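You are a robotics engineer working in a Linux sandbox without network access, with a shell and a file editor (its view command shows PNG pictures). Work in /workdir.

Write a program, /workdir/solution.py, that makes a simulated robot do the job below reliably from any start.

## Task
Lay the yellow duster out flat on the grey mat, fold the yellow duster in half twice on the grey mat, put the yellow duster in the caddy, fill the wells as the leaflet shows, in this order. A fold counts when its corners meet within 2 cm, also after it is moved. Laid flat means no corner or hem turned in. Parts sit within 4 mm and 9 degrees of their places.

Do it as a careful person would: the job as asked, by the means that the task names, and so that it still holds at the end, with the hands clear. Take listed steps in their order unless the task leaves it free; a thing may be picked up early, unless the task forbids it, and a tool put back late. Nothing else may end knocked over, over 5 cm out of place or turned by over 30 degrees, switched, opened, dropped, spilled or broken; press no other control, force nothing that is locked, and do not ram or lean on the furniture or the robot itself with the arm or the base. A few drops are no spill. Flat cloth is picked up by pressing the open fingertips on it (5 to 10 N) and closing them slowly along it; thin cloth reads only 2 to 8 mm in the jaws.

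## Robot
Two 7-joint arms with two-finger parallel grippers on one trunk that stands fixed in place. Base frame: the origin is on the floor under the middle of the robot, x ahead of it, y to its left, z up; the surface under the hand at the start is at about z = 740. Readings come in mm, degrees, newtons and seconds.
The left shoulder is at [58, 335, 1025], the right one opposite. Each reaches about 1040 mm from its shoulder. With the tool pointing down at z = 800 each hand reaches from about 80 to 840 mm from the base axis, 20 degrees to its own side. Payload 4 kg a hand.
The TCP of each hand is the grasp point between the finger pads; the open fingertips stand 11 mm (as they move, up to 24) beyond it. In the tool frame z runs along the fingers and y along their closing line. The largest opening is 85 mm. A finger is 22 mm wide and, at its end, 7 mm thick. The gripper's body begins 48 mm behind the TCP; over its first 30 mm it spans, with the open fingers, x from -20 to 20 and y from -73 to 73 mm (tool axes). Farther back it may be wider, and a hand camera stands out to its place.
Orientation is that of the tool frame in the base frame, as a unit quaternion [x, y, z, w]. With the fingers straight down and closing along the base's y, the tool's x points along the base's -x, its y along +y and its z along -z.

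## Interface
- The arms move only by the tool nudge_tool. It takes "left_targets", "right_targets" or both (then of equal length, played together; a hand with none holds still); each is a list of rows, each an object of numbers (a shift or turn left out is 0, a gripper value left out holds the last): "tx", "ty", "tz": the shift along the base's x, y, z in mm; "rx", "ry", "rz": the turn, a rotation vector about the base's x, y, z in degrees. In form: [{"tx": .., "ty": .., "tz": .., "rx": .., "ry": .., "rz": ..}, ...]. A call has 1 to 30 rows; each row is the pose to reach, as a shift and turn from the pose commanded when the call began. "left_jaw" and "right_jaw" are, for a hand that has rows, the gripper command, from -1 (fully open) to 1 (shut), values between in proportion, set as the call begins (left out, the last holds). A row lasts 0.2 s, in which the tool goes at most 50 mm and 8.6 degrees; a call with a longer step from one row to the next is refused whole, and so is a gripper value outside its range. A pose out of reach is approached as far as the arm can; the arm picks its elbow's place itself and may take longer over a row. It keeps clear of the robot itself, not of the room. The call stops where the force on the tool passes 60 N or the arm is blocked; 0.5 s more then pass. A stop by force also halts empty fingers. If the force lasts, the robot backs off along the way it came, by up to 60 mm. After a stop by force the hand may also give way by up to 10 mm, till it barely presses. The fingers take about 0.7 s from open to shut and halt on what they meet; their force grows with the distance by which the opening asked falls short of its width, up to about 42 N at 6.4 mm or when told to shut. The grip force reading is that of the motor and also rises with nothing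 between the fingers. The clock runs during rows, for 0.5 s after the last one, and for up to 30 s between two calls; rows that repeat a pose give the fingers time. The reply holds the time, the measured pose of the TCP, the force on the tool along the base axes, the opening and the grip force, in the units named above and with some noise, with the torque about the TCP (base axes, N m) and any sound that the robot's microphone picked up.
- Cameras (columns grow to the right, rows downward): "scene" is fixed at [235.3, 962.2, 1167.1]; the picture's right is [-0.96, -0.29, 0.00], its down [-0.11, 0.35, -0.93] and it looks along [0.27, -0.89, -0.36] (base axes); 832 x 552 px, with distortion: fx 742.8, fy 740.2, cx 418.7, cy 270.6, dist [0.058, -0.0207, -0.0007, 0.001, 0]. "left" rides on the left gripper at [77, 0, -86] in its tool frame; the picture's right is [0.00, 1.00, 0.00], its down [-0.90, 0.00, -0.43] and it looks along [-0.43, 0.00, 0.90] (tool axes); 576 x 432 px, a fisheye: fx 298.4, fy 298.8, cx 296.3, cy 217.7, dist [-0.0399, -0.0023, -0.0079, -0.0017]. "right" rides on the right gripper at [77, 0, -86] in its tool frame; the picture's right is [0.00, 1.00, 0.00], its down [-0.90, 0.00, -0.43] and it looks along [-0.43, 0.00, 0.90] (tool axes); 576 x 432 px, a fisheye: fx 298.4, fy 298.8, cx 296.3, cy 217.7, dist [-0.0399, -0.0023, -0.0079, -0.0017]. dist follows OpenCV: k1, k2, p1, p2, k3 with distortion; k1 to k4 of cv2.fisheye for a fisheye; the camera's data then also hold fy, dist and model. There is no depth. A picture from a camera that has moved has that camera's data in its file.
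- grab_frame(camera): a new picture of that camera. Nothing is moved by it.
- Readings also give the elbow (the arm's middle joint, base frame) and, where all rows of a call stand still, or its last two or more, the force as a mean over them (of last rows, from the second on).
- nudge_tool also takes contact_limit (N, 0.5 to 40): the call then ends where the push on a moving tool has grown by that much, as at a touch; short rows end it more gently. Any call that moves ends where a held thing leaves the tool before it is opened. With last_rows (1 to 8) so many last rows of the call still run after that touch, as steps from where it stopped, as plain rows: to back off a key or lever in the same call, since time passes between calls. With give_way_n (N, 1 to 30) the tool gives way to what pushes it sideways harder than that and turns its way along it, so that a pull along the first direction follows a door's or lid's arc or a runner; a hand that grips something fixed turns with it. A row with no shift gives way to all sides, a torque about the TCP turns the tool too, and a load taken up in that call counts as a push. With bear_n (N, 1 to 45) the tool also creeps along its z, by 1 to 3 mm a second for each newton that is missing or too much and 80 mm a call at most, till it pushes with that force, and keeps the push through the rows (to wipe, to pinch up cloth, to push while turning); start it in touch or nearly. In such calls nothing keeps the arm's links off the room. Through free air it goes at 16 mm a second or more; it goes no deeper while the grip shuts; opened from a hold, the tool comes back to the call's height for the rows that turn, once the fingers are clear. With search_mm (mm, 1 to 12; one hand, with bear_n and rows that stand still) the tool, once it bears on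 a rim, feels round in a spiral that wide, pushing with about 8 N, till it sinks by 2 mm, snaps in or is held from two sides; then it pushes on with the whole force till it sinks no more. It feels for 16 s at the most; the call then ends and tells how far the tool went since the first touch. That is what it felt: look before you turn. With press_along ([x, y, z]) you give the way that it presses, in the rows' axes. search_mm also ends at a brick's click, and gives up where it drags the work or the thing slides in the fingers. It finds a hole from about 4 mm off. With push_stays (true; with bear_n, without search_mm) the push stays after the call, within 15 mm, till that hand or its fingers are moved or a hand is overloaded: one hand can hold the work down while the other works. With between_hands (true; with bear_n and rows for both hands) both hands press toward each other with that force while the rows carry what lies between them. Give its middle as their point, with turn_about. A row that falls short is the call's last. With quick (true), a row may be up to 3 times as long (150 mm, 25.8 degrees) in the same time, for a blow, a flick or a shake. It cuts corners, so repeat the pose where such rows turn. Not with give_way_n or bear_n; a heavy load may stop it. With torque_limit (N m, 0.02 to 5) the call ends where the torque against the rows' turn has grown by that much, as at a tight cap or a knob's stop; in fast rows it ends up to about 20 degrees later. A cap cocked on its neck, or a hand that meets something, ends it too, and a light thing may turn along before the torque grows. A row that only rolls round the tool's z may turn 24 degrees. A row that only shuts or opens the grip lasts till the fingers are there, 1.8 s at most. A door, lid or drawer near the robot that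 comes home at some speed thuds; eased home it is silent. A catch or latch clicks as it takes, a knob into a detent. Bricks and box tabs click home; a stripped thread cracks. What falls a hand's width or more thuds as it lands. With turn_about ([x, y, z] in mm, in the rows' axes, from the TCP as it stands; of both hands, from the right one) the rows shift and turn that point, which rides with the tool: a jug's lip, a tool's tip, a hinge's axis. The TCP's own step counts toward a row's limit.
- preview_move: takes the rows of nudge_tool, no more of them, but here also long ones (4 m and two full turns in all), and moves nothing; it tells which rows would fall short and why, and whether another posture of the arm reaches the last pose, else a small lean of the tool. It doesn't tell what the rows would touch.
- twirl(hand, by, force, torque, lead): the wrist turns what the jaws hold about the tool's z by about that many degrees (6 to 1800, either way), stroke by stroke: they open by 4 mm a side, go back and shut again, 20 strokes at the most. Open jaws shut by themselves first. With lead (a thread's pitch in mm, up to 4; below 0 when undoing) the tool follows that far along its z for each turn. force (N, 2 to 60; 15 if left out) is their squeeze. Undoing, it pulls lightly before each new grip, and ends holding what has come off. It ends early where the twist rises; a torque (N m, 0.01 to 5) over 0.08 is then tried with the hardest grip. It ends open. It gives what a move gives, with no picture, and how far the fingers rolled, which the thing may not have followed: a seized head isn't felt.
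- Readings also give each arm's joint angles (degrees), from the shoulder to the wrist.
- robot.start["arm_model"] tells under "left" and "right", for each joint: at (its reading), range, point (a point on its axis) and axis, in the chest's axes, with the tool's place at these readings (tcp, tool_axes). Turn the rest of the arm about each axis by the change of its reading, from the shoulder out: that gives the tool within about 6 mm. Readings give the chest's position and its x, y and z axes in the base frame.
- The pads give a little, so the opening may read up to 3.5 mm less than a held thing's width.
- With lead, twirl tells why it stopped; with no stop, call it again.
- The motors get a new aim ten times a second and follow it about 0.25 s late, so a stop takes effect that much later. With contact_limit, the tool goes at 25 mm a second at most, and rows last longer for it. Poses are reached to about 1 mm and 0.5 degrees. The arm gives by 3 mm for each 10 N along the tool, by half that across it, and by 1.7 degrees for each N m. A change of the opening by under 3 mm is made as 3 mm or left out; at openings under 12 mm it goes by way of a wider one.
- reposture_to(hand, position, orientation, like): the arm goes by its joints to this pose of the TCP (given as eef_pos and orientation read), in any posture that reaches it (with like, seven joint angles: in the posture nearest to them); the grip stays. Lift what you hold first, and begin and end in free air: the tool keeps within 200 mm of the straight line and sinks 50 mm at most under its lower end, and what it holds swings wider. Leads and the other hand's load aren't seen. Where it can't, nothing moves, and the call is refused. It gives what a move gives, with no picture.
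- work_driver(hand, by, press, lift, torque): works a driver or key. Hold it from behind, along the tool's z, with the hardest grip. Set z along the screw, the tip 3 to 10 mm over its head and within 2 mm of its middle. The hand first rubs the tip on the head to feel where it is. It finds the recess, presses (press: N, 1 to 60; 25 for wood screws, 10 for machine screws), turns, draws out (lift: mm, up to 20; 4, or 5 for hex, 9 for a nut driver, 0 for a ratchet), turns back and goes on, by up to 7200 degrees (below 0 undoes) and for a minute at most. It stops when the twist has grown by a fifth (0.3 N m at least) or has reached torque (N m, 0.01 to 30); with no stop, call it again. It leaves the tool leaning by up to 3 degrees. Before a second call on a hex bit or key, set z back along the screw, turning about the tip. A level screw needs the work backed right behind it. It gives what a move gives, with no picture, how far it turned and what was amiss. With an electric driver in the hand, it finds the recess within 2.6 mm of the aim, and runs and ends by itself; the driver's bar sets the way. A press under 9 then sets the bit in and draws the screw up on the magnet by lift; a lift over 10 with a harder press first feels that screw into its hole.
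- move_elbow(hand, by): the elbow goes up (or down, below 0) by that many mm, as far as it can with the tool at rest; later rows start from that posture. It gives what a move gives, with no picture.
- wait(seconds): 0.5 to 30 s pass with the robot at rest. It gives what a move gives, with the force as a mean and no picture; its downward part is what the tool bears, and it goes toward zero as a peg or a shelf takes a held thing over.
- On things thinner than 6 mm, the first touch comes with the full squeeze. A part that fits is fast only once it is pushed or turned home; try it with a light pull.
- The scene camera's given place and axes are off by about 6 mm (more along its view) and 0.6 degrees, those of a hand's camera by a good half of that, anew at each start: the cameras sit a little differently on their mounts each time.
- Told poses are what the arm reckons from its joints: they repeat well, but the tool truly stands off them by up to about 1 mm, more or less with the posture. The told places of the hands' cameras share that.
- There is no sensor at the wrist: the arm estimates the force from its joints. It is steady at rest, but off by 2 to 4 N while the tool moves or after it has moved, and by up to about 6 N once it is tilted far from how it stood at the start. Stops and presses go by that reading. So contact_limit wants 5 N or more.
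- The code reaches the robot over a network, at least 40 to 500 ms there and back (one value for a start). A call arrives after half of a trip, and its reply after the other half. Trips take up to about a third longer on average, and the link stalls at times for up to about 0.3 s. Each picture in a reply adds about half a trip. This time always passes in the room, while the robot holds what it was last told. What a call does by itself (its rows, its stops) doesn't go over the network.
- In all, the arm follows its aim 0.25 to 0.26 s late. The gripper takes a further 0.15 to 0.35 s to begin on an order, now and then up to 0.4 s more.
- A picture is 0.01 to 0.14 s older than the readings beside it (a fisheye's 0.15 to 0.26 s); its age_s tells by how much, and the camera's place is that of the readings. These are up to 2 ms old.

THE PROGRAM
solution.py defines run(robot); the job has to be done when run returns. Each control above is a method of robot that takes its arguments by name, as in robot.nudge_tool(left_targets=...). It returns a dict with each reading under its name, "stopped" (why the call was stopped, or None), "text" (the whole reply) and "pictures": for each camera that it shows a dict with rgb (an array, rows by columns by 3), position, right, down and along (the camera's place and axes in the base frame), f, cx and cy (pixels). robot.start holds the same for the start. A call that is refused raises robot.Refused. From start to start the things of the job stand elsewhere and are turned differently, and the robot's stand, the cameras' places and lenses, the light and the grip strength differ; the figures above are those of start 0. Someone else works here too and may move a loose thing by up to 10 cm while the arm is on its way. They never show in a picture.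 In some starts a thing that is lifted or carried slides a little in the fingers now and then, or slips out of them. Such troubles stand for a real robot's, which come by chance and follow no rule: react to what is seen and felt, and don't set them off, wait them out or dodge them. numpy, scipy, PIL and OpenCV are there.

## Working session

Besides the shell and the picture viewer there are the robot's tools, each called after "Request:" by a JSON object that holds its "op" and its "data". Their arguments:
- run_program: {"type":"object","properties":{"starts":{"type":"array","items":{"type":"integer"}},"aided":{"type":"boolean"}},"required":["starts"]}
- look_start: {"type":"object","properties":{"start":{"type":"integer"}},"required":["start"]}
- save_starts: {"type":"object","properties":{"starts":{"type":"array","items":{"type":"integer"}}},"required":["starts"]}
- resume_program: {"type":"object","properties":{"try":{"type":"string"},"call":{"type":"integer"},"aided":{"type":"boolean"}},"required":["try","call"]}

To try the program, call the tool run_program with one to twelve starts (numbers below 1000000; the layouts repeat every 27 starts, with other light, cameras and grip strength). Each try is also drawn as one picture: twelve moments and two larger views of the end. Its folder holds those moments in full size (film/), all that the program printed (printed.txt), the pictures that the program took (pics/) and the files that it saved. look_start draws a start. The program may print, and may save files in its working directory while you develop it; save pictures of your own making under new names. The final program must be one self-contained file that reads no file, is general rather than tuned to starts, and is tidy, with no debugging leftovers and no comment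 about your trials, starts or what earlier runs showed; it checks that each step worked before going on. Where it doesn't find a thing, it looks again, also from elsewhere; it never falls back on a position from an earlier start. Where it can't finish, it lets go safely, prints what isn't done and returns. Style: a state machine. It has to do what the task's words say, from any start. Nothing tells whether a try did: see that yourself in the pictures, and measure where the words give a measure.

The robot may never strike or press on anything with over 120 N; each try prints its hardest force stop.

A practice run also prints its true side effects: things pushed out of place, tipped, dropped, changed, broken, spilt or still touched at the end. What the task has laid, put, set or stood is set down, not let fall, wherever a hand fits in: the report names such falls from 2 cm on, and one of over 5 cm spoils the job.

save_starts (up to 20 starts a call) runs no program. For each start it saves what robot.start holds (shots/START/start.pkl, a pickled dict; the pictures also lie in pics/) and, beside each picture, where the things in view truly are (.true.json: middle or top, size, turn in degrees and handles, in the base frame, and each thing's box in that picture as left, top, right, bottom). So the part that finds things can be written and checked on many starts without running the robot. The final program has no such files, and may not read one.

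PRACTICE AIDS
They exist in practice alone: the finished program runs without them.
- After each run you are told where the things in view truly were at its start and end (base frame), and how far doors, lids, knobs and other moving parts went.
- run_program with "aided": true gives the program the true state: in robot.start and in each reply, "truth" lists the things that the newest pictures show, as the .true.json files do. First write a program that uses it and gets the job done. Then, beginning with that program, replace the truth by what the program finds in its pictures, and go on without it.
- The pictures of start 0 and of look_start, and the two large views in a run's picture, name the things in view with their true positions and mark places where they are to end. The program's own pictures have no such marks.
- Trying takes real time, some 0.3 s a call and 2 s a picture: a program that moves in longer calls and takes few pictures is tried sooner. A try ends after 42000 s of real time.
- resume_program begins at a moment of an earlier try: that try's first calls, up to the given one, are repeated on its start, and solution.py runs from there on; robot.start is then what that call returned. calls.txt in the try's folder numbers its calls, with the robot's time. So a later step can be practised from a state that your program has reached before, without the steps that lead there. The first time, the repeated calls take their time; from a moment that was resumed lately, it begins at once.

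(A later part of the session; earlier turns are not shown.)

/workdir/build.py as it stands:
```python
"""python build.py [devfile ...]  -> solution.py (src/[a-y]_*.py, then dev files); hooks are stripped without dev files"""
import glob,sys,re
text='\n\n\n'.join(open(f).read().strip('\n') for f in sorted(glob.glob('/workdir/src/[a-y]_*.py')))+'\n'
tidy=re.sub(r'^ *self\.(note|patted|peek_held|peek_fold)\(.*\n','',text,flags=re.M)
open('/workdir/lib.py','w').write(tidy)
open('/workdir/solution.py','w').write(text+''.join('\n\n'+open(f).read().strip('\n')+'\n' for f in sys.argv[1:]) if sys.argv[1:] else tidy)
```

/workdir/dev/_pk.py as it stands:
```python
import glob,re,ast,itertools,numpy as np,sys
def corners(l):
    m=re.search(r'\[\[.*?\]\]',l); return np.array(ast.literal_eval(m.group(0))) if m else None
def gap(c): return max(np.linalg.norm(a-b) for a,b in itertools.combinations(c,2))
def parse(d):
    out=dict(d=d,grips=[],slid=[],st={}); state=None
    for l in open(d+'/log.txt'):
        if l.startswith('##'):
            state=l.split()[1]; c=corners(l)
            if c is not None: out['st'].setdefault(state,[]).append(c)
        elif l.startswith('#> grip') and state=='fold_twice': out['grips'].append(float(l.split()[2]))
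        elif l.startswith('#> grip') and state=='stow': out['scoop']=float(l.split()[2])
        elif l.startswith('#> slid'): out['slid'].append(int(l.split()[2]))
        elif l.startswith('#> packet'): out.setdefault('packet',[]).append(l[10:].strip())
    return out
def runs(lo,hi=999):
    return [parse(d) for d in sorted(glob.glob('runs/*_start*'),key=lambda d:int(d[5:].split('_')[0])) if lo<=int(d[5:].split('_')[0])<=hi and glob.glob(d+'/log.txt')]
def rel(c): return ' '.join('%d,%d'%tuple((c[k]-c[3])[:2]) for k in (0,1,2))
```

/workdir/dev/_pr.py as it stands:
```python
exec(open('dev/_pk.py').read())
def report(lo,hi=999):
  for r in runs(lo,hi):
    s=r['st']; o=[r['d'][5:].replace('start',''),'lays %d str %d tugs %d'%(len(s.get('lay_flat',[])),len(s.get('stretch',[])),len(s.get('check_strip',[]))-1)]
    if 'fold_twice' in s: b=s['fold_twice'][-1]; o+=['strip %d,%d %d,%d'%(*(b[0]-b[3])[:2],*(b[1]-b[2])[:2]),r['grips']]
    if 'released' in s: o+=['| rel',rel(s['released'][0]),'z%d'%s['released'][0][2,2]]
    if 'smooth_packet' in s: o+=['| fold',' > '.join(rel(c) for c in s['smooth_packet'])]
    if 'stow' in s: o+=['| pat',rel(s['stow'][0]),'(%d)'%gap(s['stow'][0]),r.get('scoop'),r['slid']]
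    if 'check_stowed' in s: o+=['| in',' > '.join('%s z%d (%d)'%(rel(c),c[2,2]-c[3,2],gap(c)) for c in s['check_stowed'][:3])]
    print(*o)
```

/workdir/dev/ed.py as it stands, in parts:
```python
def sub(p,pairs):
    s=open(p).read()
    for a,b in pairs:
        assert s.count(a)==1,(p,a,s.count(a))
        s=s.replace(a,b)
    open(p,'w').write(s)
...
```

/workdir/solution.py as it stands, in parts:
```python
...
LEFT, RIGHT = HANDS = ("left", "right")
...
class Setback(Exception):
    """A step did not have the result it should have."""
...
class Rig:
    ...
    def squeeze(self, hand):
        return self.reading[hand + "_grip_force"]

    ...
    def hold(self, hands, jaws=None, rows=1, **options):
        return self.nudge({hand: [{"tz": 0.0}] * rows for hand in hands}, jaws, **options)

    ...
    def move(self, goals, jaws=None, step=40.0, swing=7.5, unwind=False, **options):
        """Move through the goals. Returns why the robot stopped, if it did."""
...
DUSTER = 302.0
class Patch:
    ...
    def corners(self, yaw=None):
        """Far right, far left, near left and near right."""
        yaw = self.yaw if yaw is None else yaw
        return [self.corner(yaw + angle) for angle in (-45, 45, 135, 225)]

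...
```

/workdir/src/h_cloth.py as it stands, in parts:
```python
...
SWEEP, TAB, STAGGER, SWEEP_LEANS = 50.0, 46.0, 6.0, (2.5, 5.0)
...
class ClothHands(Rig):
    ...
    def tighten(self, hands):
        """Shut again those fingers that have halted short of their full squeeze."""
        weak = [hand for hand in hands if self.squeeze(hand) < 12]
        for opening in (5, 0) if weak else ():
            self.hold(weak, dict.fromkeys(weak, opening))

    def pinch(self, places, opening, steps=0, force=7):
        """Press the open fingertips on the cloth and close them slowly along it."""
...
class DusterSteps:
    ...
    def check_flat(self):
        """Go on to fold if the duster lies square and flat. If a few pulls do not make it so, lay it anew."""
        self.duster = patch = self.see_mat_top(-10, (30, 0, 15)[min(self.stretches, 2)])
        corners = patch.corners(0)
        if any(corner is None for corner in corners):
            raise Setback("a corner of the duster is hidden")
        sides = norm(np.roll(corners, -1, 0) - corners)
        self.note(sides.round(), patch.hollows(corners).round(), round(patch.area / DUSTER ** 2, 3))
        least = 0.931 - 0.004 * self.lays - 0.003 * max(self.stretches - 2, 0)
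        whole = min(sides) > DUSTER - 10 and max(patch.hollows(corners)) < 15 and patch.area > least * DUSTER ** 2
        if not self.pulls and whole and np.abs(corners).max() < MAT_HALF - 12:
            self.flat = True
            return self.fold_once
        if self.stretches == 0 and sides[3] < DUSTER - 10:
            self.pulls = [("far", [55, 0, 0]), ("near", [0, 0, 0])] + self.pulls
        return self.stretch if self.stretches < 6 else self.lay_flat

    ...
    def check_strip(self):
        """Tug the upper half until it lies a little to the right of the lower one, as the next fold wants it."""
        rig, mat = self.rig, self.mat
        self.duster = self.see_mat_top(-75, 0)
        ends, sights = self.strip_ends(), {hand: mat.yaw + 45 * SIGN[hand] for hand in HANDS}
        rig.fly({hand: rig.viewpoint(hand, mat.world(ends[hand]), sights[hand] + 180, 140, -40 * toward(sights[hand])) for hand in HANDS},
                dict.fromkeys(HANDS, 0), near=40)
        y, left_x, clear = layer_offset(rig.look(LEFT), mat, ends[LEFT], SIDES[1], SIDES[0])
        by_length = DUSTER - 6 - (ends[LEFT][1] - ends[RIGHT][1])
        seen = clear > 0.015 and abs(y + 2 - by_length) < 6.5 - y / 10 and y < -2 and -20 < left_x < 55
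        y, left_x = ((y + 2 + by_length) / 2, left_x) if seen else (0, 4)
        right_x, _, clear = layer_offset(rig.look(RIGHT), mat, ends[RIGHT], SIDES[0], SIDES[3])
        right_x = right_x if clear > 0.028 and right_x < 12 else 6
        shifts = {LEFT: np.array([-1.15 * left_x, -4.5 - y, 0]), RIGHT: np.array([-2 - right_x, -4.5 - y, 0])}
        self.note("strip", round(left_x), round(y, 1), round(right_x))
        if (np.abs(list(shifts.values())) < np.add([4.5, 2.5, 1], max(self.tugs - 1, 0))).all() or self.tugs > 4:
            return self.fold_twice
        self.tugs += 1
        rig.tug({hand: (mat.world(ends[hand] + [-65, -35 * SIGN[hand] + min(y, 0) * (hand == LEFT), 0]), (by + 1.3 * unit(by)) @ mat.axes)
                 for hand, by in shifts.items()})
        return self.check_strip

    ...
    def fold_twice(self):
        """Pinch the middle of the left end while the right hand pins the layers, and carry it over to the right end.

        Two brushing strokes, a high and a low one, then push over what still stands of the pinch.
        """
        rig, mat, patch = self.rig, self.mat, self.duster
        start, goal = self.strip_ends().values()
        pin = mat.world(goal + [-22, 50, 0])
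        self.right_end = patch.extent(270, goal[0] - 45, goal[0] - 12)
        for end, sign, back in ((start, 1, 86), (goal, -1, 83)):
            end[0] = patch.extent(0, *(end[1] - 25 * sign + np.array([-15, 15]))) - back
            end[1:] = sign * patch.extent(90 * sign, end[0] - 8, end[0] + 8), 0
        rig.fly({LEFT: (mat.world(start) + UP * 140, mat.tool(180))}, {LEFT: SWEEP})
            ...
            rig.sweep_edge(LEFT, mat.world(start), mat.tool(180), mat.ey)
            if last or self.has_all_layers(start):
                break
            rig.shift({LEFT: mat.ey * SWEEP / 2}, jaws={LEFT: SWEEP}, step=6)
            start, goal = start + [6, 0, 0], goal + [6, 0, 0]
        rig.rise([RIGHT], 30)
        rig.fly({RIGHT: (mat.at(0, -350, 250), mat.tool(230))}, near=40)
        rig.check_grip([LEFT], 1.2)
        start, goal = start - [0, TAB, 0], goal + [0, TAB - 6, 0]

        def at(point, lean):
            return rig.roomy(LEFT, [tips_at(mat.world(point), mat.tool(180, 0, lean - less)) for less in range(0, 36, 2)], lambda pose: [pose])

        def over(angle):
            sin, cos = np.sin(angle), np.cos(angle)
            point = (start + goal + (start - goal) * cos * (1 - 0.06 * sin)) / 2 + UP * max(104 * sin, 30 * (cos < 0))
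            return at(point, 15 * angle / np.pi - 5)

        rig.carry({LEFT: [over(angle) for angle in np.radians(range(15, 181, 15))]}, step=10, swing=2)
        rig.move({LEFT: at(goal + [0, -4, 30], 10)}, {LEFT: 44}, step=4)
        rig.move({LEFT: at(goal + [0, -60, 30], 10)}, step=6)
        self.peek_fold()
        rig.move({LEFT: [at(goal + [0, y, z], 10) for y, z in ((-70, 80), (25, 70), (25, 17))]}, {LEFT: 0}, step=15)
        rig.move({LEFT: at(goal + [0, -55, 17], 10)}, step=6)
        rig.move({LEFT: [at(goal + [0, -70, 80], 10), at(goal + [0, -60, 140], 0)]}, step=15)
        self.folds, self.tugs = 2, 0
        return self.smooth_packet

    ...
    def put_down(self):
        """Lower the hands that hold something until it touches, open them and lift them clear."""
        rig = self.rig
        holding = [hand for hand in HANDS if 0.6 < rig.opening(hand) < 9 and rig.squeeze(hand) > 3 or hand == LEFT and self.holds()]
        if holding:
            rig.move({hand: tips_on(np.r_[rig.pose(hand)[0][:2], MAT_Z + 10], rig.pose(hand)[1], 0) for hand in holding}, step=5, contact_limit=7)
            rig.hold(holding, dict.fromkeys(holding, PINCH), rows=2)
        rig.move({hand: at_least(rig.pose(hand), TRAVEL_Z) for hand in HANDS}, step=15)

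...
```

```bash
cd /workdir; python -c "exec(open('dev/_pr.py').read()); report(125,130)" | grep -v "^12[67]" | sed 's/lays.*strip/S/; s/| in .*> /| end /' | cut -c1-190
```

```text
125_732 S -3,-9 -1,-6 [2.9] | fold -2,-12 1,-3 -3,2 | pat -2,-12 1,-5 -3,-6 (12) 2.4 [4, 4] | end 4,-8 3,-1 -1,-1 z8 (11)
125_735 S -2,-8 1,-5 [9.5, 2.4] | fold 1,-10 4,-18 2,-1 | pat 1,-10 4,-19 3,-12 (19) 1.7 [12, 14] | end 2,-8 5,-10 12,7 z9 (20)
125_724 S -49,-54 14,-35 [1.9] | fold -59,-63 -13,-13 -5,-55 | pat -58,-62 -10,-11 -4,-63 (84) 2.4 [] | in -57,-23 -5,21 -9,-26 z9 (69)
125_723 S -5,-11 -4,-5 [4.0] | fold -2,-15 0,-7 4,0 | pat -3,-15 1,-9 3,-6 (15) 2.5 [6, 6] | end 1,-9 4,0 5,1 z9 (14)
125_733 S 15,-53 3,-5 [2.4] | fold 10,-55 -5,-53 1,-42 | pat 9,-55 -9,-58 -3,-52 (58) 2.4 [7, 6] | end 19,-7 -5,-8 3,3 z8 (24)
125_730 S 0,-15 4,-7 [3.6] | fold 1,-16 -5,-17 -8,-4 | pat 1,-16 -5,-18 -9,-12 (18) 2.0 [13, 12] | end 4,-12 -1,-10 -5,-6 z9 (14)
125_704 S 4,-8 2,-4 [3.4] | fold 7,-9 -18,-25 -15,-13 | pat 7,-9 -18,-27 -15,-20 (32) 1.1 []
125_706 S -2,-7 1,-3 [3.7] | fold 0,-11 5,-2 3,7 | pat 0,-11 5,-6 2,0 (15) 2.4 [8, 6] | end 3,-8 7,0 4,4 z9 (14)
125_703 S -6,-10 -2,-4 [3.6] | fold -5,-12 5,-3 5,5 | pat -5,-12 5,-5 7,1 (18) 2.2 [8, 5] | end 2,-6 10,4 11,8 z4 (16)
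125_707 S -1,-7 0,-4 [3.5] | fold 0,-7 -5,-15 -1,2 | pat 0,-8 -5,-16 -1,-5 (16) 2.0 [2, 2] | end 3,-4 -1,-3 2,1 z7 (7)
125_731 S -1,-13 0,-4 [3.6] | fold 0,-14 1,-10 1,-3 | pat 0,-16 1,-11 0,-7 (16) 2.8 [4, 5] | end 1,-9 2,0 2,2 z8 (13)
125_734 S -3,-14 1,-6 [3.1] | fold -1,-17 2,-11 0,-3 | pat -3,-20 1,-14 -1,-9 (20) 2.0 [8, 10] | end 2,-10 5,-3 3,2 z7 (13)
128_747 lays 0 str 0 tugs -1 | fold 3,-8 -24,-6 -12,-5 | pat 4,-8 -15,-10 -10,-10 (19) 2.4 [0, 1] | end 8,-6 -6,-1 -3,-1 z7 (15)
129_767 S -6,-8 -1,-3 [2.3] | rel -3,-12 -12,73 -10,73 z5 | fold -3,-12 -1,-15 -1,1 | pat -2,-16 -2,-21 0,-8 (21) 2.0 [4, 4] | end 3,-9 1,-6 2,2 z9 (13)
129_769 S 0,-6 1,-2 [10.3, 2.4] | rel 0,-10 -6,66 -2,61 z12 | fold 0,-10 4,-15 -1,10 | pat 1,-12 4,-20 3,-2 (21) 1.7 [14, 16] | end 9,3 12,-10 12,8 z9 (20)
129_766 S -1,0 -5,0 [2.9] | rel 2,-2 -4,55 -3,95 z5 | fold 2,-2 -4,53 -4,97 | pat 1,-3 -1,43 -4,91 (94) 1.9 [-8, -8] | end 5,-1 9,40 14,94 z5 (95)
129_760 S -3,-5 2,-2 [3.2] | rel -1,-9 4,1 -3,17 z26 | fold -1,-9 4,1 -3,17 | pat -1,-9 4,-1 -3,9 (24) 1.7 [7, 5] | end 2,-6 6,3 0,10 z15 (21)
129_758 S 1,-11 2,-2 [3.4] | rel 2,-10 -6,-24 -7,-7 z18 | fold 2,-10 -6,-24 -7,-7 | pat 2,-10 -6,-30 -5,-15 (30) 0.8 []
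129_765 S 0,-8 0,-3 [2.2] | rel 1,-11 5,52 1,56 z6 | fold 1,-11 2,-21 2,1 | pat 1,-12 2,-27 5,-13 (27) 1.5 [32, 32] | end 5,-10 4,-30 11,-15 z11 (30)
129_763 S 3,-14 5,-6 [3.1] | rel 1,-16 1,-12 -4,-4 z17 | fold 1,-16 1,-12 -4,-4 | pat 1,-17 1,-13 -4,-10 (17) 2.4 [6, 6] | end 5,-10 4,-4 0,-1 z8 (13)
129_759 S -3,-13 0,-6 [3.9] | rel -2,-17 -2,-9 0,1 z17 | fold -2,-17 -2,-9 0,1 | pat -3,-23 -4,-17 1,-8 (23) 2.1 [19, 21] | end 0,-16 -1,-11 2,-3 z8 (16)
129_768 S 2,-8 -2,-1 [3.5] | rel 3,-10 5,-3 6,7 z11 | fold 3,-10 5,-3 6,7 | pat 2,-11 4,-5 4,2 (15) 2.1 [6, 4] | end 5,-7 7,0 6,4 z7 (12)
129_761 S 0,-7 0,-1 [2.7] | rel 1,-8 -3,-11 0,6 z12 | fold 1,-8 -3,-11 0,5 | pat 1,-9 -4,-14 0,-1 (16) 2.0 [5, 5] | end 4,-9 -3,-7 -2,1 z7 (13)
129_762 S -1,-8 -1,-4 [3.7] | rel 0,-10 1,-6 2,0 z16 | fold 0,-10 1,-6 2,0 | pat 0,-12 0,-12 1,-8 (12) 2.4 [6, 7] | end 2,-9 1,-1 0,-1 z8 (11)
129_764 S -4,-12 1,-3 [2.5] | rel -1,-13 -3,-18 -1,0 z18 | fold -1,-13 -3,-18 -1,0 | pat -2,-16 -4,-23 -1,-9 (23) 1.5 [8, 8] | end 4,-12 -1,-8 0,0 z8 (14)
130_780 S -1,-12 1,-6 [4.0] | rel 0,-16 -1,-10 -1,5 z21 | fold 0,-16 -1,-10 -1,5 | pat 0,-19 -1,-15 -1,-4 (19) 1.9 [13, 13] | end 4,-12 3,-9 4,1 z7 (14)
130_771 S 4,-12 2,-2 [3.5] | rel 4,-12 5,-6 3,1 z17 | fold 4,-12 5,-6 3,1 | pat 4,-13 5,-8 3,-5 (13) 1.9 [-2, -2] | end 7,-6 9,0 6,2 z8 (10)
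130_781 S 2,-9 0,-1 [3.5] | rel 2,-11 2,-4 1,5 z17 | fold 2,-11 2,-4 1,5 | pat 2,-12 2,-6 0,-2 (15) 2.3 [2, 1] | end 5,-7 5,1 3,3 z10 (13)
130_777 S -1,-9 -2,-3 [3.4] | rel 0,-11 -5,-21 0,-7 z14 | fold 0,-11 -5,-21 0,-7 | pat 0,-12 -5,-23 -1,-12 (23) 1.9 [2, 2] | end 4,-5 3,-3 4,3 z9 (12)
130_770 S 1,-8 -3,-3 [2.8] | rel 2,-8 -20,65 -18,68 z5 | fold 2,-8 -7,-23 -6,-7 | pat 1,-11 -8,-27 -6,-19 (28) 1.5 [22, 32] | end 10,2 -2,-19 6,-4 z7 (24)
130_779 S -2,-6 1,-5 [3.6] | rel -1,-12 4,-4 4,5 z9 | fold -1,-12 4,-4 4,5 | pat -1,-12 5,-4 5,2 (16) 2.1 [9, 8] | end 1,-9 8,-2 8,3 z6 (15)
130_776 S -2,-10 1,-4 [3.2] | rel 1,-13 -1,-9 -2,-1 z16 | fold 1,-13 4,-18 -3,-21 | pat 1,-14 4,-22 -3,-26 (27) 10.8 [6, 8] | end 6,-9 4,-17 0,-17 z8 (18)
130_772 S 1,-8 1,-4 [2.3] | rel 3,-11 -7,58 -58,170 z16 | fold 3,-11 -8,59 -58,164 | pat 1,-15 -6,53 -58,164 (189) 2.3 [55] | end 6,-28 -1,37 -43,156 z17 (191)
130_773 S 0,-10 -2,-4 [3.1] | rel 2,-10 -7,-14 2,-1 z13 | fold 2,-10 -7,-14 2,-1 | pat 2,-11 -7,-19 2,-9 (20) 2.3 [0, 1] | end 5,-5 0,-6 7,-1 z7 (10)
130_778 S -3,-9 0,-3 [3.3] | rel -2,-11 2,-6 3,0 z16 | fold -2,-11 2,-6 3,0 | pat -3,-11 2,-8 2,-6 (13) 2.4 [1, 2] | end 1,-7 4,0 4,1 z9 (11)
130_775 S -1,-8 2,-3 [4.1] | rel 0,-12 3,-8 2,5 z21 | fold 0,-12 3,-8 2,5 | pat 0,-13 4,-9 1,-3 (15) 2.2 [8, 6] | end 3,-8 6,-3 3,2 z9 (13)
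130_774 S 2,-9 0,-4 [3.1] | rel 3,-10 -3,-5 -2,5 z21 | fold 3,-10 -3,-5 -2,4 | pat 3,-11 -4,-11 -2,-6 (11) 1.9 [-1, 3] | end 7,-7 0,-4 2,0 z8 (11)
```

```bash
cd /workdir; mkdir -p dev/src_135 && cp src/*.py dev/src_135/ && python - <<'E'
exec(open('dev/ed.py').read())
sub('src/h_cloth.py',[
('''        """Shut again those fingers that have halted short of their full squeeze."""
        weak = [hand for hand in hands if self.squeeze(hand) < 12]
        for opening in (5, 0) if weak else ():
            self.hold(weak, dict.fromkeys(weak, opening))
''','''        """Ease and shut again those fingers that have halted short of their full squeeze."""
        for wider in (0, 4, 4):
            weak = [hand for hand in hands if self.squeeze(hand) < 12 and self.opening(hand) > 1]
            if weak:
                self.hold(weak, {hand: max(5, self.opening(hand) + wider) for hand in weak})
                self.hold(weak, dict.fromkeys(weak, 0))
        if any(self.squeeze(hand) < 6 and self.opening(hand) > 1 for hand in hands):
            raise Setback("the fingers do not shut firmly on the duster")
'''),
('''        Two brushing strokes, a high and a low one, then push over what still stands of the pinch.
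''','''        A brushing stroke then pushes over what still stands of the pinch. A thin pinch leaves a roll, which takes a second, lower one.
'''),
('''        start, goal = start - [0, TAB, 0], goal + [0, TAB - 6, 0]
''','''        start, goal, thin = start - [0, TAB, 0], goal + [0, TAB - 6, 0], rig.opening(LEFT) < 3
'''),
('''        rig.move({LEFT: [at(goal + [0, y, z], 10) for y, z in ((-70, 80), (25, 70), (25, 17))]}, {LEFT: 0}, step=15)
        rig.move({LEFT: at(goal + [0, -55, 17], 10)}, step=6)
''','''        if thin:
            rig.move({LEFT: [at(goal + [0, y, z], 10) for y, z in ((-70, 80), (25, 70), (25, 17))]}, {LEFT: 0}, step=15)
            rig.move({LEFT: at(goal + [0, -55, 17], 10)}, step=6)
'''),
('''        corners = patch.corners(0)
        if any(corner is None for corner in corners):
            raise Setback("a corner of the duster is hidden")
''','''        corners = patch.corners(0)
        if patch.area < 0.4 * DUSTER ** 2:
            raise Setback("the duster lies in a heap")
        if any(corner is None for corner in corners):
            raise Setback("a corner of the duster is hidden")
'''),
('0.6 < rig.opening(hand) < 9 and rig.squeeze(hand) > 3 or','0.6 < rig.opening(hand) < 9 and rig.squeeze(hand) > 2 or'),
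('shifts = {LEFT: np.array([-1.15 * left_x, -4.5 - y, 0]), RIGHT: np.array([-2 - right_x, -4.5 - y, 0])}','shifts = {LEFT: np.array([-1.15 * left_x, -4 - y, 0]), RIGHT: np.array([-2 - right_x, -4 - y, 0])}'),
])
E
python build.py && python -c "exec(open('dev/_smoke.py').read())" 2>&1 | tail -20; wc solution.py; grep -n "holds" src/j_fill.py | head; sed -n 1,200p src/j_fill.py | grep -n "def "
```

```text
Not done: put it in the caddy; put the silver paint in its well; put the gold paint in its well; put the black paint in its well; put the glue in its well; put the red dauber in its well; put the blue dauber in its well; put the green dauber in its well; put the orange dauber in its well
17 check_stowed!the duster does not lie folded in the caddy
Not done: put it in the caddy; put the silver paint in its well; put the gold paint in its well; put the black paint in its well; put the glue in its well; put the red dauber in its well; put the blue dauber in its well; put the green dauber in its well; put the orange dauber in its well
18 check_stowed!the duster does not lie folded in the caddy
Not done: put it in the caddy; put the silver paint in its well; put the gold paint in its well; put the black paint in its well; put the glue in its well; put the red dauber in its well; put the blue dauber in its well; put the green dauber in its well; put the orange dauber in its well
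19 check_stowed!the duster does not lie folded in the caddy
Not done: put it in the caddy; put the silver paint in its well; put the gold paint in its well; put the black paint in its well; put the glue in its well; put the red dauber in its well; put the blue dauber in its well; put the green dauber in its well; put the orange dauber in its well
20 check_stowed!the duster does not lie folded in the caddy
Not done: put it in the caddy; put the silver paint in its well; put the gold paint in its well; put the black paint in its well; put the glue in its well; put the red dauber in its well; put the blue dauber in its well; put the green dauber in its well; put the orange dauber in its well
21 check_flat:-1 ('right', [723.0, 25.0, 880.0], [31.0, 69.0, -0.0, 19.0, 5.0, 83.0, -30.0]) check_stowed!the duster does not lie folded in the caddy
Not done: put it in the caddy; put the silver paint in its well; put the gold paint in its well; put the black paint in its well; put the glue in its well; put the red dauber in its well; put the blue dauber in its well; put the green dauber in its well; put the orange dauber in its well
22 check_flat:-3 ('right', [722.0, 33.0, 880.0], [31.0, 70.0, 0.0, 17.0, 5.0, 84.0, -27.0]) check_stowed!the duster does not lie folded in the caddy
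Not done: put it in the caddy; put the silver paint in its well; put the gold paint in its well; put the black paint in its well; put the glue in its well; put the red dauber in its well; put the blue dauber in its well; put the green dauber in its well; put the orange dauber in its well
23 check_stowed!the duster does not lie folded in the caddy
Not done: put it in the caddy; put the silver paint in its well; put the gold paint in its well; put the black paint in its well; put the glue in its well; put the red dauber in its well; put the blue dauber in its well; put the green dauber in its well; put the orange dauber in its well
24 check_stowed!the duster does not lie folded in the caddy
Not done: put it in the caddy; put the silver paint in its well; put the gold paint in its well; put the black paint in its well; put the glue in its well; put the red dauber in its well; put the blue dauber in its well; put the green dauber in its well; put the orange dauber in its well
25 check_stowed!the duster does not lie folded in the caddy
Not done: put it in the caddy; put the silver paint in its well; put the gold paint in its well; put the black paint in its well; put the glue in its well; put the red dauber in its well; put the blue dauber in its well; put the green dauber in its well; put the orange dauber in its well
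26 check_stowed!the duster does not lie folded in the caddy
 1952 12145 98147 solution.py
127:    def holds(self):
131:        if not self.holds():
188:        """Get the hand clear, put down what it still holds, and look for everything anew."""
193:        if self.holds():
7:def carried(bottle, pose, new_pose):
16:    def see(self, target, yaw, distance, lean=(0.0, 0.0, 0.0)):
20:    def see_caddy(self):
31:    def see_wells(self):
44:    def unfilled(self):
47:    def in_well(self, kind):
50:    def others(self, kind):
54:    def find_bottles(self):
76:    def planner(self, kind):
79:    def fetch(self):
101:    def pick(self, bottle, pose):
119:    def lower(self, pose, step, near):
127:    def holds(self):
130:    def check_hold(self):
134:    def in_hand(self):
137:    def carry_over(self, foot_z):
147:    def let_go(self):
154:    def set_aside(self):
165:    def insert(self):
183:    def check_wells(self):
187:    def recover_bottle(self):
```

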